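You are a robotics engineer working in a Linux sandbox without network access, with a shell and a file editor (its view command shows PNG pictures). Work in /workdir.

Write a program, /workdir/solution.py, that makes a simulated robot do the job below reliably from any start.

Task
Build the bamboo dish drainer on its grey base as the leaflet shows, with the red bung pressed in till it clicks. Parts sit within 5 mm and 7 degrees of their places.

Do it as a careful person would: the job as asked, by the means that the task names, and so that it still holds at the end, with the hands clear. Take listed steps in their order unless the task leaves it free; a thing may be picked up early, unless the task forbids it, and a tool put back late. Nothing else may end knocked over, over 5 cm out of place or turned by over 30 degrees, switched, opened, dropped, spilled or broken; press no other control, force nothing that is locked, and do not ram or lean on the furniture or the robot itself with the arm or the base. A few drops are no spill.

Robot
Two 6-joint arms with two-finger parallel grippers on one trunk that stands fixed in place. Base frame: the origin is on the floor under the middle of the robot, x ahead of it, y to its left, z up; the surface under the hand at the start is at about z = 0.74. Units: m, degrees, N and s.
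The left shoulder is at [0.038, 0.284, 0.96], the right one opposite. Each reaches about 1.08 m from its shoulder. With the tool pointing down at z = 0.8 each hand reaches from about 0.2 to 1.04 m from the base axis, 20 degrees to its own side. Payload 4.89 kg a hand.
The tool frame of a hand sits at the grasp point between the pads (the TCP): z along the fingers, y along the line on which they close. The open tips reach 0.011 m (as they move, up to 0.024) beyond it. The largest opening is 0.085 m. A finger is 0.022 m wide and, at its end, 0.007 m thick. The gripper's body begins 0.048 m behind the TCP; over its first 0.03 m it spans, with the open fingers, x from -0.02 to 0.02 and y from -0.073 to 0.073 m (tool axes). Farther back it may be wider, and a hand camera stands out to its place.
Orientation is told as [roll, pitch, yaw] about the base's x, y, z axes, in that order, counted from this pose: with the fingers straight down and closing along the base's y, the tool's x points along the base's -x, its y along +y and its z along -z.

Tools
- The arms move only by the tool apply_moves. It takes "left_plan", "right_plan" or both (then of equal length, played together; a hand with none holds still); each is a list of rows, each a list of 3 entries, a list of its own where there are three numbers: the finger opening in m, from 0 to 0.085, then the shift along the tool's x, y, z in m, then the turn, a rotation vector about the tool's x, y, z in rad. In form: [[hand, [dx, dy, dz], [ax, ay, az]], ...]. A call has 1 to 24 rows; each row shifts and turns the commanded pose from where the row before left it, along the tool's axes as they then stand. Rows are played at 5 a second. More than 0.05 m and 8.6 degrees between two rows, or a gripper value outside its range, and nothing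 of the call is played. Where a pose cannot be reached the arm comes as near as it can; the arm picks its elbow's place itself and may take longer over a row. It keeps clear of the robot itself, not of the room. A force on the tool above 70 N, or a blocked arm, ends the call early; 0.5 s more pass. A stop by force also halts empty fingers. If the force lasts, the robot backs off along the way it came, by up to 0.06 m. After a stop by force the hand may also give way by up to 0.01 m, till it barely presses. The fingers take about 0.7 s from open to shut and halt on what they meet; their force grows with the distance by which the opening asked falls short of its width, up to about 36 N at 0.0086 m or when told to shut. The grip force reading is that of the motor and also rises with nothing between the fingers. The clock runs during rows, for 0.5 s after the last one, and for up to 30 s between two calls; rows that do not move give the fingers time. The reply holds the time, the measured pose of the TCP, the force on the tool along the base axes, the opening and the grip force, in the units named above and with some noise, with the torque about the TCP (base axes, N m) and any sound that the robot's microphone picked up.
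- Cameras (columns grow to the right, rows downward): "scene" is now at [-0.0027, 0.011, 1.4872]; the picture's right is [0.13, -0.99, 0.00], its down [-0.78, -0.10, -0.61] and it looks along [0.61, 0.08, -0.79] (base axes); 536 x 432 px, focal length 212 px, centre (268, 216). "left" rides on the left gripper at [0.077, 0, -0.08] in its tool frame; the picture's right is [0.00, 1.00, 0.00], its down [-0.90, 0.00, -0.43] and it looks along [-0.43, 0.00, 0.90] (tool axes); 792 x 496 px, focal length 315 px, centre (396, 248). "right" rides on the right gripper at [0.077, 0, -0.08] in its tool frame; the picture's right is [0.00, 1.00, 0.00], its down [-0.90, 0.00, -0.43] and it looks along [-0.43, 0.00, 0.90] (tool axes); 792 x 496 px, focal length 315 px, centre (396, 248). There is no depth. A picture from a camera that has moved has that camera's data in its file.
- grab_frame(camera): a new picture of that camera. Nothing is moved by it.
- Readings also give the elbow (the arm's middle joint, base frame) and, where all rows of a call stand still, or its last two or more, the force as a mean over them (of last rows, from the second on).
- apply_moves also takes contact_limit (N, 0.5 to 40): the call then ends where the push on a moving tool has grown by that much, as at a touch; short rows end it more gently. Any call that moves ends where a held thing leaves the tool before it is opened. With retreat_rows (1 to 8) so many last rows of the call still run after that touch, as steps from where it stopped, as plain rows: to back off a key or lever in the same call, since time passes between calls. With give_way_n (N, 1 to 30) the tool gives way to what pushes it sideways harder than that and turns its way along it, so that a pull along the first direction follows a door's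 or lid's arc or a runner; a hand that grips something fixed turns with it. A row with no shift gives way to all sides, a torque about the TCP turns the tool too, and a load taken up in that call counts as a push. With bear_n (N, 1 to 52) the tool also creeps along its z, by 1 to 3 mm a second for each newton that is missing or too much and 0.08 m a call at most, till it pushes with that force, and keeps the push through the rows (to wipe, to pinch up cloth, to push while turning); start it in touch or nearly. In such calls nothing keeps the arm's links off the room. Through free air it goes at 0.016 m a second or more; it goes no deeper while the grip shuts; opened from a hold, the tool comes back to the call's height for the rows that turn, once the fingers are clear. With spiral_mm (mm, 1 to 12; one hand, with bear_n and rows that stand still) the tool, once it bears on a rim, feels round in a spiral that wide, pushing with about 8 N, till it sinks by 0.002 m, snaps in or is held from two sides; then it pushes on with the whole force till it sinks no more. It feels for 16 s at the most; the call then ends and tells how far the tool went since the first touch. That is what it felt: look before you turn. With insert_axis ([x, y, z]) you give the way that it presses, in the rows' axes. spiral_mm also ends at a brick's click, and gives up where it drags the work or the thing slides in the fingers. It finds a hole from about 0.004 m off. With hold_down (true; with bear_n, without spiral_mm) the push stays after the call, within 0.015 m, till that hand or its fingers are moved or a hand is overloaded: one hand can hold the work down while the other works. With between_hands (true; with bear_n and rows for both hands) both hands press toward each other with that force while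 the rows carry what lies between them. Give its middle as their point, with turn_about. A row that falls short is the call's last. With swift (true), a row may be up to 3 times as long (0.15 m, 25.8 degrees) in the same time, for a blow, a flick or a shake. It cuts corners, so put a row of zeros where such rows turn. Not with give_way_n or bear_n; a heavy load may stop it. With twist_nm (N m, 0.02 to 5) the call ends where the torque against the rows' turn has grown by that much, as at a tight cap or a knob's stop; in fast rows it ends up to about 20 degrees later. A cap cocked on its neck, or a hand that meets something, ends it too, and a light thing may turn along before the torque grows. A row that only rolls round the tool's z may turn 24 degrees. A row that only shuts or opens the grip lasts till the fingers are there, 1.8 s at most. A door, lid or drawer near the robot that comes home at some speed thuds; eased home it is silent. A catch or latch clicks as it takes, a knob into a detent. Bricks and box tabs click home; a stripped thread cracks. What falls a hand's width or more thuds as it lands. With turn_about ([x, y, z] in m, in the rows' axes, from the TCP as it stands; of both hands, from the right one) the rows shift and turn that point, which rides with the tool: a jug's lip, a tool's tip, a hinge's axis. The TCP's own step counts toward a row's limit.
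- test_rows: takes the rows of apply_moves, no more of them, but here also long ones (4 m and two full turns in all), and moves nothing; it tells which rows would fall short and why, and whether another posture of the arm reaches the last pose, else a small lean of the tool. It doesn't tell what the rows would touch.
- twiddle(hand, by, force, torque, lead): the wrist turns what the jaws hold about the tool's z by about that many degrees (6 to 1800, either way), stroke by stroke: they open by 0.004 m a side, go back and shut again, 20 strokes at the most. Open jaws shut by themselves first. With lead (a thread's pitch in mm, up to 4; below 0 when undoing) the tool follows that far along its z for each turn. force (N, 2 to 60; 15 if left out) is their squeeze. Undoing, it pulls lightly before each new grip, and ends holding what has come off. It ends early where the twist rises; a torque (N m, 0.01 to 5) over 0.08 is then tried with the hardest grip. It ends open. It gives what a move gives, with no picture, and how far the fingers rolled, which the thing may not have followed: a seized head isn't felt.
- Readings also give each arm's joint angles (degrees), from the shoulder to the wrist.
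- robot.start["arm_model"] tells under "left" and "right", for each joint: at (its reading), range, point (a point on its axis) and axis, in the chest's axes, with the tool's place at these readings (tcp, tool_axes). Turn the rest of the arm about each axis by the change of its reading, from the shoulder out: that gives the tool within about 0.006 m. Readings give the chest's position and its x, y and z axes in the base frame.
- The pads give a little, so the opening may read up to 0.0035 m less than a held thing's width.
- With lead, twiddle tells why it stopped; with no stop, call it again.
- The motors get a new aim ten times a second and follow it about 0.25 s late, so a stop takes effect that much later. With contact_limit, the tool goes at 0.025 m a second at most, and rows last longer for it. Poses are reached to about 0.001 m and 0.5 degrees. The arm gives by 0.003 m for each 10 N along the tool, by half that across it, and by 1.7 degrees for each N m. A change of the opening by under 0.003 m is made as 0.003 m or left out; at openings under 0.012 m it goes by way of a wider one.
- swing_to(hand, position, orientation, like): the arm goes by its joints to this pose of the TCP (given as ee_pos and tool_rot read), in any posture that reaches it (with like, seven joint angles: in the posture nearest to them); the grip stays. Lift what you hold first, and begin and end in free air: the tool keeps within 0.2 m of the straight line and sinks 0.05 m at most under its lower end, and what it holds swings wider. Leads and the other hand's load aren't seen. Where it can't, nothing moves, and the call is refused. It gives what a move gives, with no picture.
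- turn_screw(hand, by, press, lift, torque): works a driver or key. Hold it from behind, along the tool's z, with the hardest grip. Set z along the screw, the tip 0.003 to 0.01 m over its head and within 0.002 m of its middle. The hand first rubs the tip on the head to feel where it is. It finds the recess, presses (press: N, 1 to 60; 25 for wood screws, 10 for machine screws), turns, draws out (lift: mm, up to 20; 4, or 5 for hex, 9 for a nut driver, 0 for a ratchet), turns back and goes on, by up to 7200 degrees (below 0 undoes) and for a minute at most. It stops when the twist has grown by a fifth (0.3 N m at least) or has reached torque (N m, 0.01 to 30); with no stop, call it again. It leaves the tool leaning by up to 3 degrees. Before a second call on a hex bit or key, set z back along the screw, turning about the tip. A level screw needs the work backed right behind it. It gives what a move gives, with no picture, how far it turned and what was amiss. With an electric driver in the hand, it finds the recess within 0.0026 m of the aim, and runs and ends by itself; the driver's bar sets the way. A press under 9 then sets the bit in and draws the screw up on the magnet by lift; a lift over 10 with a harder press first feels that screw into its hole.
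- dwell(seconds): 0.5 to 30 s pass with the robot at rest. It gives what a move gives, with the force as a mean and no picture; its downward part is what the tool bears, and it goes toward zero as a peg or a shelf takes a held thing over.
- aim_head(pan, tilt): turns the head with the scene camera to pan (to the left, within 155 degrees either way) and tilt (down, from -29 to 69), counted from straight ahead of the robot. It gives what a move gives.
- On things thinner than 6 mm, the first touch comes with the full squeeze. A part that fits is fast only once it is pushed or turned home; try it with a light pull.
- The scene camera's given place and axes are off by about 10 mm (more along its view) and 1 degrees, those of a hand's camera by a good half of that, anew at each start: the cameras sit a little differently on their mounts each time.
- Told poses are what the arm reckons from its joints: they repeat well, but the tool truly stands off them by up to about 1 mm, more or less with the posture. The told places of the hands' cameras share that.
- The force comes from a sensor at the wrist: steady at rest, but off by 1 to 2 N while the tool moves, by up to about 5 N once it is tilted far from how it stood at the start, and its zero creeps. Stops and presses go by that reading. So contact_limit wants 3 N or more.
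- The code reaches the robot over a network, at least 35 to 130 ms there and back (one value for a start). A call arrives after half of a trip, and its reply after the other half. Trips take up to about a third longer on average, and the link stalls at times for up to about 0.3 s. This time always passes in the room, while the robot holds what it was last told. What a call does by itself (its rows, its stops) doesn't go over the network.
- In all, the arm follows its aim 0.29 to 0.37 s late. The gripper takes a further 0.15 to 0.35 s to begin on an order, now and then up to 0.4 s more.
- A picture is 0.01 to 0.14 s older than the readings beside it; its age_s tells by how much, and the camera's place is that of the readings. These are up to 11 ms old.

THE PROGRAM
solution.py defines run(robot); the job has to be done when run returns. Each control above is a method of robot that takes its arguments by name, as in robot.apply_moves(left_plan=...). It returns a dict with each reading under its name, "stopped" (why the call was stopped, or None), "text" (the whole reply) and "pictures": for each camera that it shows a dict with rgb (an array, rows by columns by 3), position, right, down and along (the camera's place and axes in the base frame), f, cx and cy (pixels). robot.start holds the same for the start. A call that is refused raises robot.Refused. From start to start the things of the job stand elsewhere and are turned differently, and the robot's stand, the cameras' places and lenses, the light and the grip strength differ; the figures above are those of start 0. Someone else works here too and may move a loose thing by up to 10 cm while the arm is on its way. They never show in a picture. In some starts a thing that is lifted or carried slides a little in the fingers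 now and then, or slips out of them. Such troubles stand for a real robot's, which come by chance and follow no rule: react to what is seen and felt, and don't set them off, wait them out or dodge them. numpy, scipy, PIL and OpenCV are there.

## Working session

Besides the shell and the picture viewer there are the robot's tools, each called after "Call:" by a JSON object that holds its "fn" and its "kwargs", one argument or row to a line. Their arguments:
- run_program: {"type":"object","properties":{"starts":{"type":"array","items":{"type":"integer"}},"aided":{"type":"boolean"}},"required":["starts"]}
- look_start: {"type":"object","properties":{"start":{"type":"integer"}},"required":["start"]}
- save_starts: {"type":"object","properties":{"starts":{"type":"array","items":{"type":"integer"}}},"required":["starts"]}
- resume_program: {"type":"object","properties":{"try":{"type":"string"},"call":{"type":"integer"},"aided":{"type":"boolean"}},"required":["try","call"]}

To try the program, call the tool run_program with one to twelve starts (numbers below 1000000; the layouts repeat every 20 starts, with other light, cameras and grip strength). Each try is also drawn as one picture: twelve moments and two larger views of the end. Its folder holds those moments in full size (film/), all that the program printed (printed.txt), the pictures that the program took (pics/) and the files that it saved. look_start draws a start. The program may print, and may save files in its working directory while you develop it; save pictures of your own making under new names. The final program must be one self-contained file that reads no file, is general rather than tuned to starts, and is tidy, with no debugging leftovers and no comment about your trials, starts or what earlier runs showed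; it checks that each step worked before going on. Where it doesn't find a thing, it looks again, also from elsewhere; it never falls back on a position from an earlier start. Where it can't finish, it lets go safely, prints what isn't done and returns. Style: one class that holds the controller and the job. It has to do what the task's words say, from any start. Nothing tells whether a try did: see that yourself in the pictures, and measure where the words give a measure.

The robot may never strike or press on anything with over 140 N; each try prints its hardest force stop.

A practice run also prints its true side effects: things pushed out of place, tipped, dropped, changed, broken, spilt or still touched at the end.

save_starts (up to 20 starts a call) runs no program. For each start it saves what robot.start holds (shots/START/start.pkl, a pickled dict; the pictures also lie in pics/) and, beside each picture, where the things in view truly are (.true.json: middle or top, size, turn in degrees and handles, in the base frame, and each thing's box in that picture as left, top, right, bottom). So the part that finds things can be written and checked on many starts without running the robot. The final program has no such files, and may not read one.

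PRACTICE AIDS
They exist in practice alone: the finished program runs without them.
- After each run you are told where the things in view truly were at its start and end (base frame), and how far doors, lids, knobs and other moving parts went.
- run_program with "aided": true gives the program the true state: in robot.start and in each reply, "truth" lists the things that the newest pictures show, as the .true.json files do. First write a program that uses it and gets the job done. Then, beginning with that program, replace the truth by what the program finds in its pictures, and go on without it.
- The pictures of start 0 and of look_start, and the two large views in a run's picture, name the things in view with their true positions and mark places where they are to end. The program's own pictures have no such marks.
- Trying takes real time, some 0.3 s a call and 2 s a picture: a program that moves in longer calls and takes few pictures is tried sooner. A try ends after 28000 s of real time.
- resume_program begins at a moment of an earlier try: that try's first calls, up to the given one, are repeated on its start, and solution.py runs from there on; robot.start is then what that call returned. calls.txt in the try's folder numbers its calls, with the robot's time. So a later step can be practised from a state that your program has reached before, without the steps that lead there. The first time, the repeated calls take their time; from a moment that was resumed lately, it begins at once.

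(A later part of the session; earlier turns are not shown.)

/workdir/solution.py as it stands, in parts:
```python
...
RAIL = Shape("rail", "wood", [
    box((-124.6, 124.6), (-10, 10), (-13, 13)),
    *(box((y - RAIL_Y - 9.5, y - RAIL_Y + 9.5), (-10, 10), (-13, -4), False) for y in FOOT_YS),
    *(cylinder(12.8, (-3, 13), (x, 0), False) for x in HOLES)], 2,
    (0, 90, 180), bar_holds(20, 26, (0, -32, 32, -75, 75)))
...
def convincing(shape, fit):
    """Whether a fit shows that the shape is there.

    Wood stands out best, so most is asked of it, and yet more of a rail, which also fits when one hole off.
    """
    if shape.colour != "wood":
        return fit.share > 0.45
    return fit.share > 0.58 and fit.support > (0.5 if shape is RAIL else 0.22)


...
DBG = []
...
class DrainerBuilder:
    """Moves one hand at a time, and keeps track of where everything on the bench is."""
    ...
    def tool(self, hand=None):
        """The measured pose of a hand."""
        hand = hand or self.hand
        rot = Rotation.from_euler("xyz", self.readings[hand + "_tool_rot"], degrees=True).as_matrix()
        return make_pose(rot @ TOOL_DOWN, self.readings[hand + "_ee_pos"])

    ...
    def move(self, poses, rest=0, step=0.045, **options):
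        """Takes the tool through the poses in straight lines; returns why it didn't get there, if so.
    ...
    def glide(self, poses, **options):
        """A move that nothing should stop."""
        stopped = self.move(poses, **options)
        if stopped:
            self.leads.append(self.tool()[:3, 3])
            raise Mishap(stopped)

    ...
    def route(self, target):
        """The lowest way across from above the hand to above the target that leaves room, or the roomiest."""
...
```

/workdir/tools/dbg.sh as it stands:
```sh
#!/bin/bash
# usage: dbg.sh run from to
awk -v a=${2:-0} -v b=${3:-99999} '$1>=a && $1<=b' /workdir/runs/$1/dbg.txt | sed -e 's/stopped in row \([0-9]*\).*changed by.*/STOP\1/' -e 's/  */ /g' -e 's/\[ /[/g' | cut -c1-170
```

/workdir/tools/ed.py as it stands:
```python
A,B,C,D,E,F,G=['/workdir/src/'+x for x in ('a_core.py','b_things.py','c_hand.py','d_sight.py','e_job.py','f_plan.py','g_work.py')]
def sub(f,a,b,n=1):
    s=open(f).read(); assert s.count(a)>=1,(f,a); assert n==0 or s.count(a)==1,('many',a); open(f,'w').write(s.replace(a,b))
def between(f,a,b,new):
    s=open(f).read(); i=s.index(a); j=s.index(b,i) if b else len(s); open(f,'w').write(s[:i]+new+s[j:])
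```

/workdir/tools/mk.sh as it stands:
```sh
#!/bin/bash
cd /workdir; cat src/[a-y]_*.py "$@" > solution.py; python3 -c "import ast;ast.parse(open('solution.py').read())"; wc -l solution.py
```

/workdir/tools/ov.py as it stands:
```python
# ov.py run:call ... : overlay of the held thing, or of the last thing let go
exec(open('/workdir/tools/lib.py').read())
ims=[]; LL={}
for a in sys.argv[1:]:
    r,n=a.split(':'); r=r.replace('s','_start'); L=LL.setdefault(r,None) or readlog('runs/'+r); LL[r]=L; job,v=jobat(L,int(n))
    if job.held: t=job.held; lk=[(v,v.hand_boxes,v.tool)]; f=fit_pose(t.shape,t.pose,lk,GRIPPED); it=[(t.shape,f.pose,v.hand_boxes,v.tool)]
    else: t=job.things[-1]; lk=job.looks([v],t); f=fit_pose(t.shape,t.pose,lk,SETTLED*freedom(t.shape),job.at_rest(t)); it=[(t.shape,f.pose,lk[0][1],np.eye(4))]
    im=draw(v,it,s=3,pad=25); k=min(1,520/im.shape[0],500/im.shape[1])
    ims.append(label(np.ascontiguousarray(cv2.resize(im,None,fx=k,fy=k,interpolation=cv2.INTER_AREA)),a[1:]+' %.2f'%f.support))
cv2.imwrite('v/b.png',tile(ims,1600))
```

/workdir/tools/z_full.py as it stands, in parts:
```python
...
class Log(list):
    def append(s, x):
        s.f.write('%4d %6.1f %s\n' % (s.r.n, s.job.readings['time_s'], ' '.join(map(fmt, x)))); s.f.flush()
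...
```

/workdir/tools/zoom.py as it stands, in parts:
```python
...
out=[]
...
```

Call:
{"fn": "run_program", "kwargs": {
  "starts": [8,10,13,18,29,32,37,46]
}}

```text
start 8: the program ran to its end; ended at 544 s after 245 calls; force stops 0; side effects: none; picture: runs/013_start8/film.png
truly, at the start (base frame, m): notched drainer foot middle [0.481, 0.486, 0.752], turned 100.0 degrees; drilled drainer rail middle [0.5, 0.421, 0.761], turned 0.0 degrees; notched drainer foot middle [0.471, 0.274, 0.76], turned -124.0 degrees; drilled drainer rail middle [0.5, 0.369, 0.761], turned 0.0 degrees; plate peg middle [0.595, -0.281, 0.799], turned -83.0 degrees; plate peg middle [0.601, -0.33, 0.799], turned -83.0 degrees; plate peg middle [0.542, -0.236, 0.799], turned -83.0 degrees; plate peg middle [0.548, -0.286, 0.799], turned -83.0 degrees; plate peg middle [0.553, -0.336, 0.799], turned -83.0 degrees; tall glass post middle [0.59, -0.231, 0.823], turned -83.0 degrees; plate peg middle [0.559, -0.385, 0.799], turned -83.0 degrees; plate peg middle [0.494, -0.242, 0.799], turned -83.0 degrees; plate peg middle [0.5, -0.292, 0.799], turned -83.0 degrees; plate peg middle [0.506, -0.341, 0.799], turned -83.0 degrees; plate peg middle [0.511, -0.391, 0.799], turned -83.0 degrees; tall glass post middle [0.607, -0.38, 0.823], turned -83.0 degrees
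truly, at the end (base frame, m): notched drainer foot middle [0.531, -0.061, 0.758], turned 90.0 degrees; drilled drainer rail middle [0.489, 0.043, 0.763], turned -90.0 degrees; notched drainer foot middle [0.531, 0.149, 0.758], turned -90.0 degrees; drilled drainer rail middle [0.573, 0.043, 0.763], turned -90.0 degrees; plate peg middle [0.489, 0.027, 0.81], turned 18.0 degrees; plate peg middle [0.489, -0.005, 0.81], turned 10.0 degrees; plate peg middle [0.573, -0.004, 0.81], turned -30.0 degrees; plate peg middle [0.489, 0.123, 0.81], turned -46.0 degrees; plate peg middle [0.489, 0.091, 0.81], turned -16.0 degrees; tall glass post middle [0.573, -0.037, 0.834], turned -67.0 degrees; plate peg middle [0.489, 0.059, 0.81], turned -17.0 degrees; plate peg middle [0.573, 0.123, 0.81], turned -56.0 degrees; plate peg middle [0.573, 0.091, 0.81], turned -29.0 degrees; plate peg middle [0.574, 0.059, 0.81], turned -17.0 degrees; plate peg middle [0.574, 0.027, 0.81], turned -8.0 degrees; tall glass post middle [0.489, -0.037, 0.834], turned -48.0 degrees
The drainer is built.
calls 245 t 543.6

start 10: the program ran to its end; ended at 628 s after 287 calls; force stops 0; side effects: none; picture: runs/013_start10/film.png
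truly, at the start (base frame, m): notched drainer foot middle [0.53, 0.367, 0.76], turned -90.0 degrees; drilled drainer rail middle [0.55, 0.471, 0.761], turned 0.0 degrees; notched drainer foot middle [0.518, 0.3, 0.76], turned -80.0 degrees; drilled drainer rail middle [0.55, 0.419, 0.761], turned 0.0 degrees; plate peg middle [0.62, -0.243, 0.799], turned -88.0 degrees; plate peg middle [0.622, -0.293, 0.799], turned -88.0 degrees; plate peg middle [0.57, -0.195, 0.799], turned -88.0 degrees; plate peg middle [0.572, -0.245, 0.799], turned -88.0 degrees; plate peg middle [0.574, -0.295, 0.799], turned -88.0 degrees; tall glass post middle [0.618, -0.193, 0.823], turned -88.0 degrees; plate peg middle [0.575, -0.345, 0.799], turned -88.0 degrees; plate peg middle [0.522, -0.197, 0.799], turned -88.0 degrees; plate peg middle [0.524, -0.247, 0.799], turned -88.0 degrees; plate peg middle [0.526, -0.297, 0.799], turned -88.0 degrees; plate peg middle [0.527, -0.347, 0.799], turned -88.0 degrees; tall glass post middle [0.623, -0.343, 0.823], turned -88.0 degrees
truly, at the end (base frame, m): notched drainer foot middle [0.581, -0.011, 0.758], turned -90.0 degrees; drilled drainer rail middle [0.623, 0.094, 0.763], turned -90.0 degrees; notched drainer foot middle [0.581, 0.199, 0.758], turned -90.0 degrees; drilled drainer rail middle [0.539, 0.094, 0.763], turned -90.0 degrees; plate peg middle [0.539, 0.078, 0.81], turned -5.0 degrees; plate peg middle [0.539, 0.046, 0.81], turned -9.0 degrees; plate peg middle [0.623, 0.047, 0.81], turned -71.0 degrees; plate peg middle [0.54, 0.175, 0.81], turned -46.0 degrees; plate peg middle [0.539, 0.143, 0.81], turned -41.0 degrees; tall glass post middle [0.623, 0.014, 0.834], turned -72.0 degrees; plate peg middle [0.539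, 0.111, 0.81], turned -19.0 degrees; plate peg middle [0.623, 0.175, 0.81], turned -65.0 degrees; plate peg middle [0.623, 0.143, 0.81], turned -36.0 degrees; plate peg middle [0.623, 0.11, 0.81], turned -23.0 degrees; plate peg middle [0.623, 0.078, 0.81], turned -17.0 degrees; tall glass post middle [0.539, 0.014, 0.834], turned -50.0 degrees
Trouble: things have moved around the place of the near peg 5
Trouble: the cup has left the fingers
The drainer is built.
calls 287 t 627.7

start 13: the program ran to its end; ended at 571 s after 248 calls; force stops 0; side effects: none; picture: runs/013_start13/film.png
truly, at the start (base frame, m): notched drainer foot middle [0.63, 0.417, 0.76], turned -90.0 degrees; drilled drainer rail middle [0.65, 0.521, 0.761], turned 0.0 degrees; notched drainer foot middle [0.63, 0.365, 0.76], turned -90.0 degrees; drilled drainer rail middle [0.65, 0.469, 0.761], turned 0.0 degrees; plate peg middle [0.747, -0.193, 0.799], turned -87.0 degrees; plate peg middle [0.75, -0.243, 0.799], turned -87.0 degrees; plate peg middle [0.697, -0.145, 0.799], turned -87.0 degrees; plate peg middle [0.699, -0.195, 0.799], turned -87.0 degrees; plate peg middle [0.702, -0.245, 0.799], turned -87.0 degrees; tall glass post middle [0.745, -0.143, 0.823], turned -87.0 degrees; plate peg middle [0.704, -0.295, 0.799], turned -87.0 degrees; plate peg middle [0.649, -0.147, 0.799], turned -87.0 degrees; plate peg middle [0.651, -0.197, 0.799], turned -87.0 degrees; plate peg middle [0.654, -0.247, 0.799], turned -87.0 degrees; plate peg middle [0.656, -0.297, 0.799], turned -87.0 degrees; tall glass post middle [0.752, -0.293, 0.823], turned -87.0 degrees
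truly, at the end (base frame, m): notched drainer foot middle [0.681, 0.249, 0.758], turned -90.0 degrees; drilled drainer rail middle [0.723, 0.144, 0.763], turned -90.0 degrees; notched drainer foot middle [0.681, 0.039, 0.758], turned -90.0 degrees; drilled drainer rail middle [0.639, 0.144, 0.763], turned -90.0 degrees; plate peg middle [0.639, 0.128, 0.81], turned -69.0 degrees; plate peg middle [0.639, 0.096, 0.81], turned 13.0 degrees; plate peg middle [0.723, 0.096, 0.81], turned -40.0 degrees; plate peg middle [0.639, 0.224, 0.81], turned -87.0 degrees; plate peg middle [0.639, 0.192, 0.81], turned -30.0 degrees; tall glass post middle [0.723, 0.064, 0.834], turned -86.0 degrees; plate peg middle [0.639, 0.16, 0.81], turned -34.0 degrees; plate peg middle [0.723, 0.224, 0.81], turned -49.0 degrees; plate peg middle [0.723, 0.192, 0.81], turned -38.0 degrees; plate peg middle [0.723, 0.16, 0.81], turned -27.0 degrees; plate peg middle [0.723, 0.128, 0.81], turned -33.0 degrees; tall glass post middle [0.639, 0.064, 0.834], turned -64.0 degrees
The drainer is built.
calls 248 t 571.0

start 18: the program ran to its end; ended at 566 s after 253 calls; force stops 0; side effects: none; picture: runs/013_start18/film.png
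truly, at the start (base frame, m): notched drainer foot middle [0.63, 0.255, 0.76], turned 87.0 degrees; drilled drainer rail middle [0.7, 0.371, 0.761], turned 0.0 degrees; notched drainer foot middle [0.68, 0.215, 0.76], turned -90.0 degrees; drilled drainer rail middle [0.7, 0.319, 0.761], turned 0.0 degrees; plate peg middle [0.806, -0.35, 0.799], turned -95.0 degrees; plate peg middle [0.801, -0.4, 0.799], turned -95.0 degrees; plate peg middle [0.762, -0.296, 0.799], turned -95.0 degrees; plate peg middle [0.758, -0.346, 0.799], turned -95.0 degrees; plate peg middle [0.754, -0.396, 0.799], turned -95.0 degrees; tall glass post middle [0.81, -0.301, 0.823], turned -95.0 degrees; plate peg middle [0.749, -0.446, 0.799], turned -95.0 degrees; plate peg middle [0.715, -0.292, 0.799], turned -95.0 degrees; plate peg middle [0.71, -0.342, 0.799], turned -95.0 degrees; plate peg middle [0.706, -0.392, 0.799], turned -95.0 degrees; plate peg middle [0.701, -0.442, 0.799], turned -95.0 degrees; tall glass post middle [0.797, -0.45, 0.823], turned -95.0 degrees
truly, at the end (base frame, m): notched drainer foot middle [0.73, 0.099, 0.758], turned 90.0 degrees; drilled drainer rail middle [0.688, -0.006, 0.763], turned 90.0 degrees; notched drainer foot middle [0.73, -0.111, 0.758], turned -90.0 degrees; drilled drainer rail middle [0.772, -0.006, 0.763], turned -90.0 degrees; plate peg middle [0.688, -0.054, 0.81], turned 0.0 degrees; plate peg middle [0.688, -0.022, 0.81], turned 7.0 degrees; plate peg middle [0.688, 0.01, 0.81], turned -47.0 degrees; plate peg middle [0.688, 0.042, 0.81], turned -29.0 degrees; plate peg middle [0.688, 0.074, 0.81], turned -50.0 degrees; tall glass post middle [0.688, -0.086, 0.834], turned -81.0 degrees; plate peg middle [0.772, -0.054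, 0.81], turned -40.0 degrees; plate peg middle [0.772, -0.022, 0.81], turned -29.0 degrees; plate peg middle [0.772, 0.01, 0.81], turned -55.0 degrees; plate peg middle [0.772, 0.042, 0.81], turned -31.0 degrees; plate peg middle [0.772, 0.074, 0.81], turned -70.0 degrees; tall glass post middle [0.772, -0.086, 0.834], turned -69.0 degrees
Trouble: the rail has left the fingers
The drainer is built.
calls 253 t 566.4

start 29: the program ran to its end; ended at 542 s after 245 calls; force stops 0; side effects: none; picture: runs/013_start29/film.png
truly, at the start (base frame, m): notched drainer foot middle [0.48, 0.317, 0.76], turned -90.0 degrees; drilled drainer rail middle [0.5, 0.421, 0.761], turned 0.0 degrees; notched drainer foot middle [0.48, 0.265, 0.76], turned -90.0 degrees; drilled drainer rail middle [0.5, 0.369, 0.761], turned 0.0 degrees; plate peg middle [0.607, -0.306, 0.799], turned -85.0 degrees; plate peg middle [0.612, -0.356, 0.799], turned -85.0 degrees; plate peg middle [0.555, -0.261, 0.799], turned -85.0 degrees; plate peg middle [0.559, -0.31, 0.799], turned -85.0 degrees; plate peg middle [0.564, -0.36, 0.799], turned -85.0 degrees; tall glass post middle [0.603, -0.257, 0.823], turned -85.0 degrees; plate peg middle [0.568, -0.41, 0.799], turned -85.0 degrees; plate peg middle [0.507, -0.265, 0.799], turned -85.0 degrees; plate peg middle [0.512, -0.314, 0.799], turned -85.0 degrees; plate peg middle [0.516, -0.364, 0.799], turned -85.0 degrees; plate peg middle [0.52, -0.414, 0.799], turned -85.0 degrees; tall glass post middle [0.616, -0.406, 0.823], turned -85.0 degrees
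truly, at the end (base frame, m): notched drainer foot middle [0.531, -0.061, 0.758], turned -90.0 degrees; drilled drainer rail middle [0.489, 0.044, 0.763], turned -90.0 degrees; notched drainer foot middle [0.531, 0.149, 0.758], turned -90.0 degrees; drilled drainer rail middle [0.573, 0.044, 0.763], turned -90.0 degrees; plate peg middle [0.489, 0.028, 0.81], turned -11.0 degrees; plate peg middle [0.489, -0.004, 0.81], turned 17.0 degrees; plate peg middle [0.574, -0.004, 0.81], turned -24.0 degrees; plate peg middle [0.489, 0.124, 0.81], turned -38.0 degrees; plate peg middle [0.49, 0.092, 0.81], turned -20.0 degrees; tall glass post middle [0.574, -0.036, 0.834], turned -54.0 degrees; plate peg middle [0.489, 0.06, 0.81], turned -35.0 degrees; plate peg middle [0.574, 0.124, 0.81], turned -86.0 degrees; plate peg middle [0.574, 0.092, 0.81], turned -19.0 degrees; plate peg middle [0.574, 0.06, 0.81], turned -22.0 degrees; plate peg middle [0.574, 0.028, 0.81], turned -15.0 degrees; tall glass post middle [0.489, -0.036, 0.834], turned -43.0 degrees
The drainer is built.
calls 245 t 541.8

start 32: the program ran to its end; ended at 725 s after 317 calls; force stops 0; side effects: none; picture: runs/013_start32/film.png
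truly, at the start (base frame, m): notched drainer foot middle [0.627, 0.411, 0.76], turned -95.0 degrees; drilled drainer rail middle [0.656, 0.512, 0.761], turned -5.0 degrees; notched drainer foot middle [0.622, 0.359, 0.76], turned -95.0 degrees; drilled drainer rail middle [0.651, 0.461, 0.761], turned -5.0 degrees; plate peg middle [0.758, -0.187, 0.799], turned -92.0 degrees; plate peg middle [0.755, -0.237, 0.799], turned -92.0 degrees; plate peg middle [0.712, -0.135, 0.799], turned -92.0 degrees; plate peg middle [0.71, -0.185, 0.799], turned -92.0 degrees; plate peg middle [0.707, -0.235, 0.799], turned -92.0 degrees; tall glass post middle [0.76, -0.137, 0.823], turned -92.0 degrees; plate peg middle [0.705, -0.285, 0.799], turned -92.0 degrees; plate peg middle [0.664, -0.133, 0.799], turned -92.0 degrees; plate peg middle [0.662, -0.183, 0.799], turned -92.0 degrees; plate peg middle [0.659, -0.233, 0.799], turned -92.0 degrees; plate peg middle [0.657, -0.283, 0.799], turned -92.0 degrees; tall glass post middle [0.753, -0.287, 0.823], turned -92.0 degrees
truly, at the end (base frame, m): notched drainer foot middle [0.68, 0.038, 0.758], turned -90.0 degrees; drilled drainer rail middle [0.722, 0.143, 0.763], turned -91.0 degrees; notched drainer foot middle [0.681, 0.248, 0.758], turned -90.0 degrees; drilled drainer rail middle [0.639, 0.144, 0.763], turned -90.0 degrees; plate peg middle [0.639, 0.096, 0.81], turned -79.0 degrees; plate peg middle [0.638, 0.128, 0.81], turned -79.0 degrees; plate peg middle [0.639, 0.16, 0.81], turned -55.0 degrees; plate peg middle [0.639, 0.192, 0.81], turned -38.0 degrees; plate peg middle [0.639, 0.224, 0.81], turned -68.0 degrees; tall glass post middle [0.638, 0.064, 0.834], turned -78.0 degrees; plate peg middle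 [0.722, 0.095, 0.81], turned -39.0 degrees; plate peg middle [0.723, 0.127, 0.81], turned -41.0 degrees; plate peg middle [0.723, 0.159, 0.81], turned -50.0 degrees; plate peg middle [0.723, 0.191, 0.81], turned -33.0 degrees; plate peg middle [0.723, 0.223, 0.81], turned -45.0 degrees; tall glass post middle [0.721, 0.063, 0.834], turned -74.0 degrees
Trouble: the rail has left the fingers
The drainer is built.
calls 317 t 725.5

start 37: the program ran to its end; ended at 621 s after 269 calls; force stops 0; side effects: none; picture: runs/013_start37/film.png
truly, at the start (base frame, m): notched drainer foot middle [0.68, 0.417, 0.76], turned -90.0 degrees; drilled drainer rail middle [0.7, 0.521, 0.761], turned 0.0 degrees; notched drainer foot middle [0.699, 0.582, 0.749], turned 88.0 degrees; drilled drainer rail middle [0.7, 0.469, 0.761], turned 0.0 degrees; plate peg middle [0.805, -0.202, 0.799], turned -90.0 degrees; plate peg middle [0.805, -0.252, 0.799], turned -90.0 degrees; plate peg middle [0.757, -0.152, 0.799], turned -90.0 degrees; plate peg middle [0.757, -0.202, 0.799], turned -90.0 degrees; plate peg middle [0.757, -0.252, 0.799], turned -90.0 degrees; tall glass post middle [0.805, -0.152, 0.823], turned -90.0 degrees; plate peg middle [0.757, -0.302, 0.799], turned -90.0 degrees; plate peg middle [0.709, -0.152, 0.799], turned -90.0 degrees; plate peg middle [0.709, -0.202, 0.799], turned -90.0 degrees; plate peg middle [0.709, -0.252, 0.799], turned -90.0 degrees; plate peg middle [0.709, -0.302, 0.799], turned -90.0 degrees; tall glass post middle [0.805, -0.302, 0.823], turned -90.0 degrees
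truly, at the end (base frame, m): notched drainer foot middle [0.73, 0.248, 0.758], turned -90.0 degrees; drilled drainer rail middle [0.689, 0.144, 0.763], turned -90.0 degrees; notched drainer foot middle [0.731, 0.038, 0.758], turned -90.0 degrees; drilled drainer rail middle [0.773, 0.143, 0.763], turned -90.0 degrees; plate peg middle [0.689, 0.096, 0.81], turned -71.0 degrees; plate peg middle [0.689, 0.128, 0.81], turned -65.0 degrees; plate peg middle [0.689, 0.16, 0.81], turned -40.0 degrees; plate peg middle [0.689, 0.192, 0.81], turned -36.0 degrees; plate peg middle [0.688, 0.224, 0.81], turned -51.0 degrees; tall glass post middle [0.689, 0.063, 0.834], turned -66.0 degrees; plate peg middle [0.773, 0.094, 0.81], turned -32.0 degrees; plate peg middle [0.772, 0.159, 0.81], turned -125.0 degrees; plate peg middle [0.773, 0.191, 0.81], turned -111.0 degrees; plate peg middle [0.773, 0.223, 0.81], turned -47.0 degrees; plate peg middle [0.773, 0.126, 0.81], turned -26.0 degrees; tall glass post middle [0.773, 0.062, 0.834], turned -60.0 degrees
The drainer is built.
calls 269 t 621.4

start 46: the program ran to its end; ended at 529 s after 240 calls; force stops 0; side effects: none; picture: runs/013_start46/film.png
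truly, at the start (base frame, m): notched drainer foot middle [0.678, 0.32, 0.76], turned -93.0 degrees; drilled drainer rail middle [0.703, 0.423, 0.761], turned -3.0 degrees; notched drainer foot middle [0.693, 0.259, 0.76], turned -107.0 degrees; drilled drainer rail middle [0.701, 0.371, 0.761], turned -3.0 degrees; plate peg middle [0.802, -0.292, 0.799], turned -93.0 degrees; plate peg middle [0.8, -0.342, 0.799], turned -93.0 degrees; plate peg middle [0.757, -0.24, 0.799], turned -93.0 degrees; plate peg middle [0.754, -0.29, 0.799], turned -93.0 degrees; plate peg middle [0.752, -0.34, 0.799], turned -93.0 degrees; tall glass post middle [0.805, -0.242, 0.823], turned -93.0 degrees; plate peg middle [0.749, -0.389, 0.799], turned -93.0 degrees; plate peg middle [0.709, -0.237, 0.799], turned -93.0 degrees; plate peg middle [0.706, -0.287, 0.799], turned -93.0 degrees; plate peg middle [0.704, -0.337, 0.799], turned -93.0 degrees; plate peg middle [0.701, -0.387, 0.799], turned -93.0 degrees; tall glass post middle [0.797, -0.392, 0.823], turned -93.0 degrees
truly, at the end (base frame, m): notched drainer foot middle [0.731, 0.149, 0.758], turned -90.0 degrees; drilled drainer rail middle [0.689, 0.043, 0.763], turned -90.0 degrees; notched drainer foot middle [0.731, -0.061, 0.758], turned -90.0 degrees; drilled drainer rail middle [0.773, 0.043, 0.763], turned -90.0 degrees; plate peg middle [0.689, -0.005, 0.81], turned -65.0 degrees; plate peg middle [0.689, 0.027, 0.81], turned -71.0 degrees; plate peg middle [0.689, 0.059, 0.81], turned -31.0 degrees; plate peg middle [0.689, 0.091, 0.81], turned -34.0 degrees; plate peg middle [0.689, 0.123, 0.81], turned -56.0 degrees; tall glass post middle [0.688, -0.037, 0.834], turned -81.0 degrees; plate peg middle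 [0.773, -0.005, 0.81], turned -26.0 degrees; plate peg middle [0.773, 0.027, 0.81], turned -44.0 degrees; plate peg middle [0.774, 0.059, 0.81], turned -38.0 degrees; plate peg middle [0.774, 0.091, 0.81], turned -26.0 degrees; plate peg middle [0.774, 0.123, 0.81], turned -37.0 degrees; tall glass post middle [0.773, -0.037, 0.834], turned -67.0 degrees
The drainer is built.
calls 240 t 529.4
```

```bash
cd /workdir && cat > tools/summ.py <<'E'
import sys,glob,collections
for d in sorted(glob.glob('/workdir/runs/%s_start*'%sys.argv[1]),key=lambda s:int(s.split('start')[1])):
    cur=None; taps=collections.Counter(); out=[]; snap=False; slides=[]
    for l in open(d+'/dbg.txt'):
        w=l.replace('[',' ').replace(']',' ').split()
        if w[2]=='plan':
            cur=' '.join(w[3:w.index('left') if 'left' in w else w.index('right')])
            if cur.startswith('STAGE'): out.append(w[0]+':'+cur)
        if w[2]=='aim': taps[cur]+=1
        if w[2]=='TROUBLE': out.append(w[0]+':!'+' '.join(w[3:])[:60])
        if w[2]=='SAB': out.append(w[0]+':'+' '.join(w[2:]))
        if 'snap' in w: snap=True
        if w[2]=='grip' and (abs(float(w[9]))>1.6 or abs(float(w[7]))>1.6 or float(w[4])<.6): slides.append('%s:%s(%s,%s,%s|%s)'%(w[0],w[3],w[7],w[9],w[11],w[4]))
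    print(d.split('start')[1],'snap' if snap else 'NO SNAP',{k:v for k,v in taps.items() if v>1},out,' '.join(slides))
E
python3 tools/summ.py 013; ls runs/013_start10 runs/013_start10/film; cat tools/zoom.py
```

```text
8 snap {'far rail': 2} [] 
10 snap {'bung': 2, 'far peg 3': 2, 'far peg 4': 2, 'near peg 4': 2} ['220:!things have moved around the place of the near peg 5', '262:!the cup has left the fingers'] 
13 snap {'bung': 2, 'near peg 5': 2} [] 
18 snap {} ['84:!the rail has left the fingers'] 198:peg(0.05,-1.66,0.56|0.85) 242:cup(0.19,-2.32,-0.48|0.63)
29 snap {} [] 61:foot(-0.18,2.84,0.2|0.97) 234:cup(0.99,-2.28,0.07|0.77)
32 snap {'far peg 2': 2, 'far peg 5': 2, 'near peg 2': 2} ['28:STAGE bung', '87:!the rail has left the fingers', '105:STAGE rail', '124:STAGE rail'] 37:bung(-2.99,3.98,1.5|0.77) 50:bung(-0.29,2.26,-9.98|0.72) 77:foot(-0.19,3.93,0.22|0.91)
37 snap {'far peg 5': 2} ['54:STAGE foot', '65:STAGE foot'] 
46 snap {} [] 
runs/013_start10:
calls.txt
dbg.txt
film
film.png
log.pkl
pics
printed.txt
solution.py
state.pkl

runs/013_start10/film:
00_0s.png
01_19s.png
02_43s.png
03_109s.png
04_145s.png
05_183s.png
06_218s.png
07_273s.png
08_344s.png
09_426s.png
10_509s.png
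11_628s.png
# zoom.py run x,y,z(mm base) size(mm) calls...
exec(open('/workdir/tools/lib.py').read())
L=readlog('/workdir/runs/'+sys.argv[1]); P=np.array(eval(sys.argv[2]))*MM; S=float(sys.argv[3])*MM; ims=[]
cand=[n for n in range(len(L)) if L[n][0]=='grab_frame'] if len(sys.argv)<5 else list(map(int,sys.argv[4:]))
out=[]
for n in cand:
    p=list(L[n][2]['pictures'].values())[0]; c=campose(p); l=carry_points(invert(c),P)
    if l[2]<.02: continue
    uv=l[:2]/l[2]*p['f']+[p['cx'],p['cy']]
    if not (20<uv[0]<770 and 20<uv[1]<480): continue
    out.append((l[2],n,uv,p))
if len(sys.argv)<5: print([(n,round(z*1000)) for z,n,_,_ in sorted(out,key=lambda o:o[0])][:60]); sys.exit()
for z,n,uv,p in out:
    rgb=cv2.imdecode(p['rgb'],1); k=520/(S/z*p['f'])
    M=np.array([[-k,0,260+k*uv[0]],[0,-k,260+k*uv[1]]])
    im=cv2.warpAffine(rgb,M,(520,520),flags=cv2.INTER_CUBIC)[...,::-1]
    lo,hi=np.percentile(im,[1,99]); im=np.clip((im.astype(float)-lo)/(hi-lo),0,1)**.75*255
    ims.append(label(np.ascontiguousarray(im.astype('u1')),'%d %.0f'%(n,z*1000)))
cv2.imwrite('/workdir/v/pp.png',tile(ims,1560))
```

View /workdir/runs/013_start10/film.png

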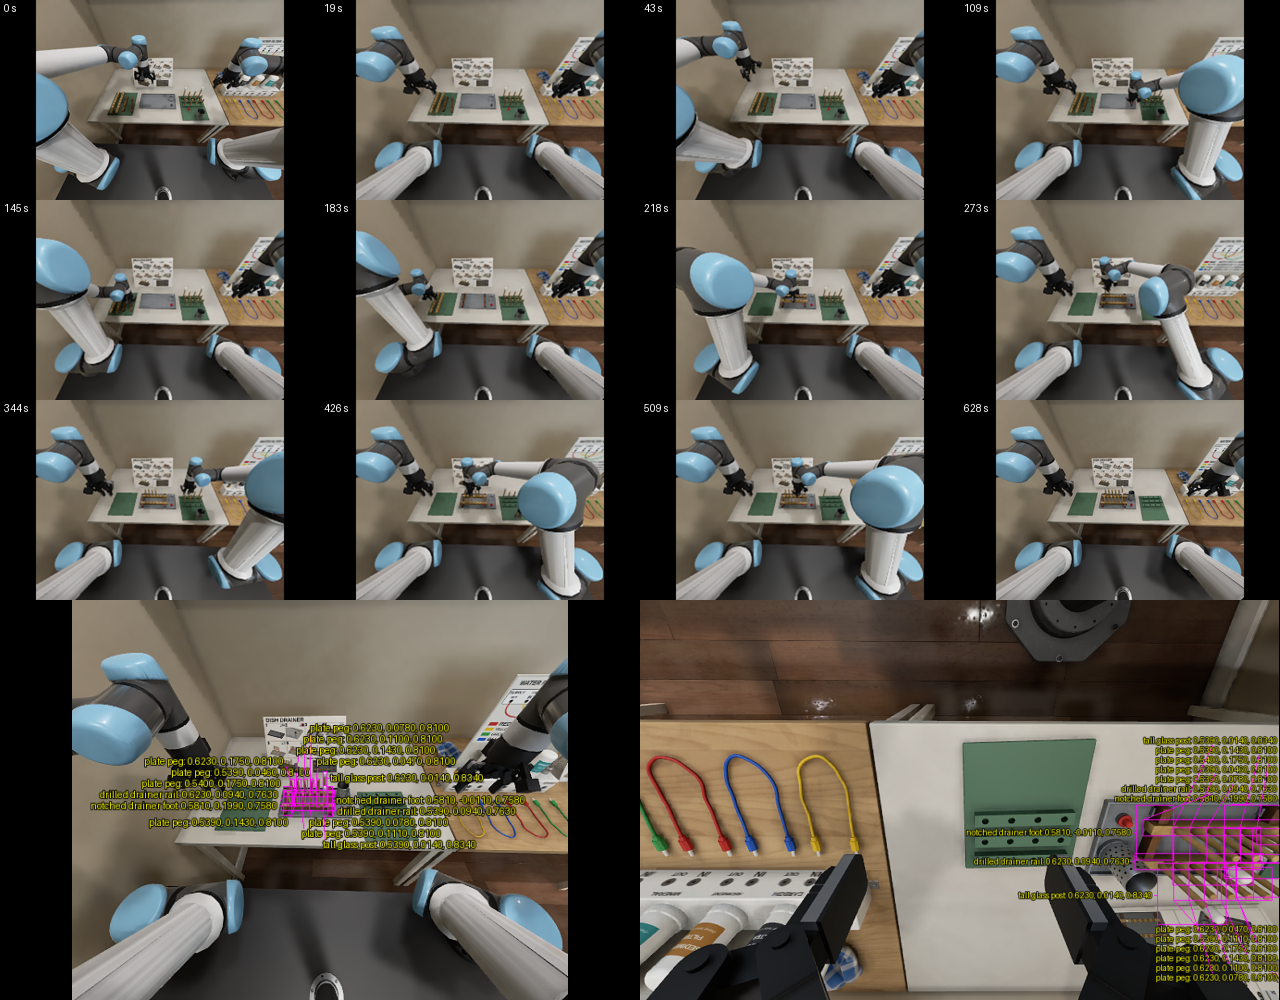

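```bash
cd /workdir && tools/dbg.sh 013_start10 212 287 | grep -v "review p" | cut -c1-140 | head -50; echo; tools/dbg.sh 013_start32 28 140 | grep -v "^ *28 .*right$" | cut -c1-140; python3 tools/ov.py 013s32:37 013s32:50 013s18:242 013s29:234 013s18:198
```

```text
 212 469.6 plan near peg 5 right c0.0 w12 open [26, 26] at [621.29 -292.04 798.49] | lean 0 roll -42 | lean 0 roll 28
 220 487.0 grip peg 0.80 0.57 69 [-0.39 0.11 -0.24 -0.08 -0.07 -0. ]
 220 487.0 review rail 0.98 0.49 104 [0.03 -0.26 0.12 -0.09 0. -0.22]
 220 487.0 TROUBLE things have moved around the place of the near peg 5
 222 489.3 grip peg 1.00 1.00 69 [-0.37 0.02 -0. -0.07 -0.49 -0. ]
 228 500.8 review base 0.91 0.81 2369 [-0.24 0.3 -0. 0. 0. 0.03]
 228 500.8 review bung 0.91 0.84 354 [-0.12 -0.42 -0.42 0.01 -0.07 -0. ]
 228 500.8 review foot 0.86 0.76 302 [0.8 0.42 0.06 0.03 0.2 0.17]
 228 500.8 review foot 0.75 0.56 502 [0.45 0.66 -0.64 -0.04 -0.1 -0.23]
 228 500.8 review rail 0.99 0.96 603 [-0.04 -0.05 0.28 0.17 -0.01 -0.08]
 228 500.8 rail 0.96 607 [539.36 94.68 763.02][-0. -0. 1.] right
 228 500.8 plan near peg 5 right c0.2 w12 open [0, 26] at [-0.49 0.13 51.59] | lean 5 roll 74 | lean 0 roll 13
 230 508.9 grip peg 0.80 0.70 69 [0.03 0.02 0. -0.03 0.07 -0. ]
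 230 508.9 review rail 1.00 0.98 236 [0.43 -0.28 0.07 0.04 -0. 0.12]
 230 508.9 aim [0. 0. 0.]
 231 513.5 press 7 [0.22 0.11 -0.02 0.03 -0.13 0.15] [1.2, 0.0, 1.9] STOP15
 234 516.8 plan far post right c0.0 w17 open [31, 31] at [617.19 -192.54 822.69] | lean 0 roll 5 | lean 0 roll 4
 241 530.1 grip post 0.90 0.78 120 [-0.09 -0. -0.11 0.05 -0.25 0. ]
 241 530.1 review rail 0.99 0.95 205 [0.3 -0.21 -0.21 -0.1 0.01 0.06]
 241 530.1 aim [0. 0. 0.]
 242 534.9 press 7 [0.72 -0.05 0.01 0.18 -0.38 -0.03] [0.7, -0.5, 1.5] STOP15
 245 538.1 plan near post right c0.0 w17 open [31, 31] at [623.33 -342.24 822.69] | lean 0 roll -3 | lean 0 roll 0
 252 551.4 grip post 0.87 0.78 120 [-0.35 -0.16 -0.21 0.12 -0.28 0. ]
 252 551.4 review rail 0.99 0.95 204 [-0.24 0.06 0.01 -0.01 0. 0.02]
 252 551.4 aim [0. 0. 0.]
 253 555.9 press 7 [0.05 0.07 0.42 0.04 -0.27 -0.03] [1.4, -0.1, 1.8] STOP15
 256 559.1 plan cup right c0.0 w56 open [70, 70] at [409.13 -296.12 795.99] | lean 0 roll 6 | lean 0 roll -5
 258 567.1 review cup 0.78 0.64 233 [0.57 0.41 -0.03 0.12 -0.16 0. ]
 262 575.3 err [-124.68 -139.1 21.08 -0.2 -0.07 -6.63]
 262 575.3 TROUBLE the cup has left the fingers
 269 587.6 review base 0.84 0.72 1686 [-0.02 0.08 0. -0. -0. -0.07]
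 269 587.6 review rack 0.95 0.81 2181 [0.43 0.04 -0. -0. -0. -0.01]
 269 587.6 review bung 0.90 0.83 371 [-0.15 0.47 0.34 0.27 0.03 0. ]
 269 587.6 cup 0.80 652 [412.03 -294.41 794.87][0. -0. 1.] right
 269 587.6 plan cup right c0.4 w56 open [70, 70] at [412.03 -294.41 795.99] | lean 0 roll -1 | lean 0 roll 40
 271 593.0 review cup 0.79 0.72 231 [-0.22 0.09 0.04 0.41 -0.13 -0. ]
 276 603.3 grip cup 0.72 0.52 219 [0.22 -0.09 1.38 0.1 0.35 -0. ]
 276 603.3 review base 0.73 0.55 488 [-0.25 -0.15 0. -0. -0. -0.02]
 276 603.3 aim [0. 0. 0.]
 277 607.7 press 7 [-0.12 -0.13 0.27 -0.26 0.27 -0.05] [1.2, -0.6, 1.3] STOP15
 280 610.9 review cup 0.79 0.64 196 [-0.65 -0.49 0.44 -0.57 0.17 -0. ]
 286 622.6 review base 0.90 0.83 1858 [0.38 0.21 0. -0. 0. 0.13]
 286 622.6 review bung 0.86 0.80 347 [-0.08 -0.45 -0.22 -0.17 -0.1 0. ]
 286 622.6 review foot 0.98 0.95 288 [-0.09 -0.17 0.36 0.04 -0.03 0. ]
 286 622.6 review foot 0.99 0.98 392 [0.13 -0.08 0.07 0.03 0.06 0.02]
 286 622.6 review rail 0.98 0.95 611 [-0.69 0.26 0.42 0.02 -0.05 -0.24]
 286 622.6 review rail 0.96 0.89 529 [-0.2 0.29 0.3 -0.11 -0.04 -0.14]
 286 622.6 review cup 0.84 0.73 451 [-0.5 1.11 -0.21 1.12 0.55 -0.01]

 28 85.7 review base 0.81 0.72 2694 [0.21 0.18 -0. -0. 0. -0.11]
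 28 85.7 plan STAGE bung right c12.3 w26 open [40, 40] at [767.76 -351.67 753.29] | lean 37 roll -69 | lean 10 roll -9
 31 107.4 review bung 0.83 0.70 188 [0.21 -0.68 -0.2 0.47 -0.07 0.1 ]
 37 121.4 grip bung 0.77 0.61 151 [-2.99 -0.19 3.98 -0.01 1.5 0.06]
 38 125.6 press 3 [0.77 0.22 -0.81 -0.08 0.19 -0.35] [0.3, 0.5, 1.1] None
 41 128.8 review bung 0.96 0.73 131 [-1.7 -1.05 -2.25 3.65 -5.44 -0.42]
 41 128.8 plan bung left c7.2 w14 open [28, 28] at [512.47 112.04 748.66] | lean 43 roll 28 | lean 15 roll -51
 44 136.8 review bung 0.79 0.68 176 [-2.9 -2.33 -0.12 -0.71 1.1 -0.2 ]
 50 149.2 grip bung 0.72 0.59 90 [-0.29 0.06 2.26 0.03 -9.98 -0. ]
 50 149.2 review base 0.78 0.54 639 [0.29 -0.92 0. 0. 0. 0.09]
 52 151.1 grip bung 0.63 0.59 90 [0.57 -0.04 -0.52 0. 0.28 0. ]
 52 151.1 review base 0.88 0.72 590 [-0.28 0.58 -0. 0. 0. 0.01]
 52 151.1 aim [0. 0. 0.]
 53 154.8 press 7 [0.05 -1.14 5.55 -0.32 -0.08 -0.08] [0.8, -0.8, 1.3] STOP12
 54 157.8 press 10 [0.35 -1.34 2.15 -0.32 -0.08 -0.08] [1.9, -4.1, 1.0] STOP12
 55 161.0 press 32 [0.25 -1.84 -2.15 -0.17 -0.25 -0.06] [0.1, -3.0, 18.7] snap None
 59 165.1 review bung 0.76 0.60 120 [0.04 -0.01 -0.03 -0.63 -0.01 0. ]
 59 165.1 plan foot 1 left c0.0 w18 open [32, 32] at [621.87 358.48 759.29] | lean 0 roll -13 | lean 0 roll 3
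 61 172.9 review foot 0.98 0.92 250 [0.02 0.41 -0.05 0.02 0.13 -0. ]
 66 180.3 grip foot 0.92 0.78 214 [-0.34 0.02 0.29 0.05 0.16 -0.05]
 66 180.3 review base 0.64 0.55 371 [-0.41 0.32 0. -0. -0. -0.01]
 66 180.3 aim [0. 0. 0.]
 67 184.8 press 7 [0.74 -0.08 -0.63 0.15 0.03 0.07] [0.4, -0.9, 2.2] STOP15
 70 187.9 review foot 0.99 0.98 250 [0.32 -0.38 -0.19 -0.01 0.06 0.14]
 70 187.9 plan foot 2 left c0.0 w18 open [32, 32] at [626.59 410.48 759.29] | lean 0 roll -18 | lean 0 roll 21
 72 191.3 review foot 1.00 0.99 250 [0.1 0.35 0.01 0.02 0.13 -0. ]
 77 200.5 grip foot 0.91 0.75 214 [-0.19 0. 3.93 0.03 0.22 0.16]
 77 200.5 review base 0.91 0.82 535 [0.32 -0.25 -0. -0. 0. -0.05]
 77 200.5 aim [0. 0. 0.]
 78 204.8 press 7 [0.71 0.05 -0.42 -0.12 -0.01 -0.08] [0.1, -0.1, 1.5] STOP15
 81 207.9 review foot 0.93 0.81 250 [0.1 0.19 -0.12 -0.02 0.03 -0.01]
 81 207.9 plan far rail left c0.1 w20 open [34, 34] at [651.15 460.83 760.29] | lean 0 roll -22 | lean 0 roll -78
 83 215.8 review rail 0.99 0.97 378 [-0.03 0.08 0.3 0.02 0.28 0.06]
 87 224.0 err [-33.09 144.29 14.8 0.46 0.24 38.64]
 87 224.0 TROUBLE the rail has left the fingers
 94 235.1 review base 0.91 0.81 2472 [-0.27 -0.24 0. -0. 0. -0.03]
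 94 235.1 review mat 0.92 0.75 560 [0.66 0.14 -0. -0. 0. 0.01]
 94 235.1 review foot 0.96 0.91 692 [-0.25 0.42 -0.73 0.03 -0.17 0.01]
 94 235.1 rail 0.93 1037 [682.89 364.29 756.74][0.56 0.83 0.07] left
 94 235.1 plan far rail left c1.4 w20 open [34, 34] at [655.72 512.46 760.29] | lean 0 roll -28 | lean 0 roll -81
 96 246.8 review rail 1.00 1.00 421 [0.04 0.04 0.27 0.02 0.3 -0.02]
 101 256.7 grip rail 1.00 0.98 293 [-0.14 -0.02 0.32 0.01 0.18 0.12]
 101 256.7 review foot 0.92 0.88 187 [0.78 0.27 1.04 0.01 0.01 0.07]
 101 256.7 aim [0. 0. 0.]
 102 261.1 press 7 [-0.03 -0.11 0.11 0.18 0.19 -0.21] [0.3, -0.3, 1.9] STOP15
 105 264.2 review rail 0.99 0.92 419 [0.13 0.46 0.09 0.24 -0.12 -0.25]
 105 264.2 plan STAGE rail left c19.7 w26 open [40, 40] at [682.89 364.29 756.74] | lean 4 roll -39 | lean 66 roll -81
 107 274.2 review rail 0.92 0.61 257 [0.04 0.55 0.73 0.03 0.16 0.03]
 112 285.5 grip rail 0.83 0.17 164 [0.01 0.12 0.84 0.02 0.08 0.07]
 113 289.6 press 3 [0.42 0.24 4.36 -0.1 -0.4 0.05] [-2.2, -2.2, 2.3] None
 117 293.6 review rail 0.52 0.05 525 [0.8 -1.05 -0.07 -0.2 -4.71 -1.1 ]
 124 310.8 review base 0.84 0.78 3018 [0.1 0.66 0. -0. 0. 0.07]
 124 310.8 review foot 0.82 0.75 595 [-0.48 -0.67 0.2 -0.04 0.09 -0.09]
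 124 310.8 review foot 0.79 0.74 478 [-0.93 0.42 0.58 0.06 0. -0.13]
 124 310.8 review rail 0.93 0.84 1234 [-0.74 -0.31 -0.15 -0.46 -0.03 -0.05]
 124 310.8 rail 0.94 1297 [690.06 143.91 778.54][1. -0.01 0.02] right
 124 310.8 plan STAGE rail right c20.9 w26 open [40, 40] at [690.06 143.91 778.54] | lean 1 roll 56 | lean 66 roll 68
 126 324.5 review rail 0.95 0.89 249 [-0.11 0.23 0.64 0.37 0.02 0.07]
 131 333.5 grip rail 0.90 0.81 143 [0. 0.1 0.72 0.01 0.27 0.01]
 132 337.6 press 3 [0.9 0.12 -0.6 -0.1 0.06 0.18] [-2.0, 1.6, 1.4] None
 135 341.1 review rail 0.39 0.25 532 [-12.57 7. -0.41 -1.69 2.61 -6.16]
```

View /workdir/v/b.png

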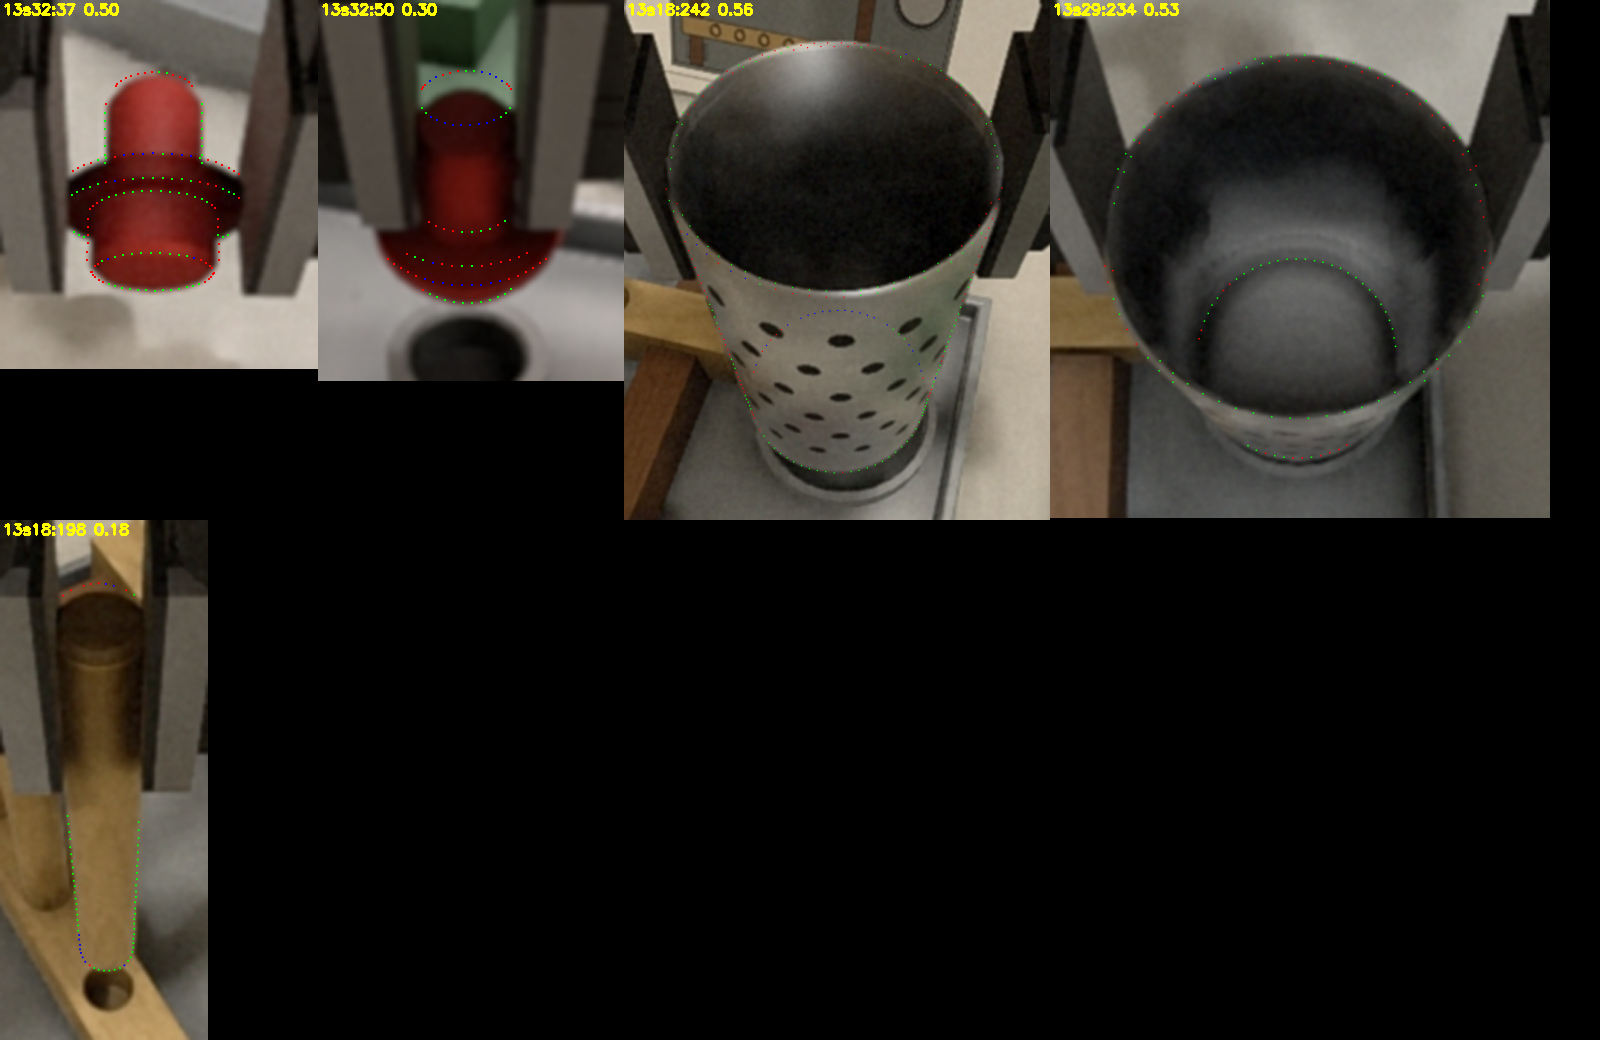

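```bash
cd /workdir && python3 - <<'E'
exec(open('tools/ed.py').read())
sub(D,"""    return fit.share > 0.58 and fit.support > (0.5 if shape is RAIL else 0.22)""","""    return fit.share > 0.58 and fit.support > (1.4 - fit.share if shape is RAIL else 0.22)""")
E
cat > tools/z_sab.py <<'E'

_travel = DrainerBuilder.travel
def travel(self, target, descend=True):
    if not hasattr(self, 'sab'):
        rng = np.random.default_rng(int(abs(sum(self.robot.start['left_ee_pos']) + sum(self.robot.start['right_ee_pos'])) * 1e4) + SALT)
        self.sab = {}
        for group in GROUPS:
            name = group[rng.integers(len(group))]
            self.sab[name, int(rng.integers({'peg': 10, 'post': 2, 'foot': 2, 'rail': 2}.get(name, 1))) + 1] = rng.uniform(-.15, 1)
        self.carried = collections.Counter(); self.last = None
    if self.held and self.held is not self.last:
        self.last = self.held; self.carried[self.held.shape.name] += 1
        share = self.sab.pop((self.held.shape.name, self.carried[self.held.shape.name]), None)
        if share is not None:
            across = self.route(target)
            if share > 0: self.glide([across[0], *across[1:int(share * len(across)) + 1]])
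            DBG.append(('SAB', self.held.shape.name, float(share), (self.tool() @ self.held.pose)[:3, 3] - self.bench[:3, 3]))
            self.robot.apply_moves(**{self.hand + '_plan': [[min(self.gap + .012, .085), [0, 0, 0], [0, 0, 0]]] * 3})
            self.move([], rest=4)
    _travel(self, target, descend)
DrainerBuilder.travel = travel
SALT = 0
GROUPS = (('bung', 'foot', 'rail'), ('peg', 'peg', 'post', 'cup'))
E
tools/mk.sh tools/z_dev.py tools/z_full.py tools/z_sab.py; cp solution.py /tmp/sab.py
```

```text
1698 solution.py
```

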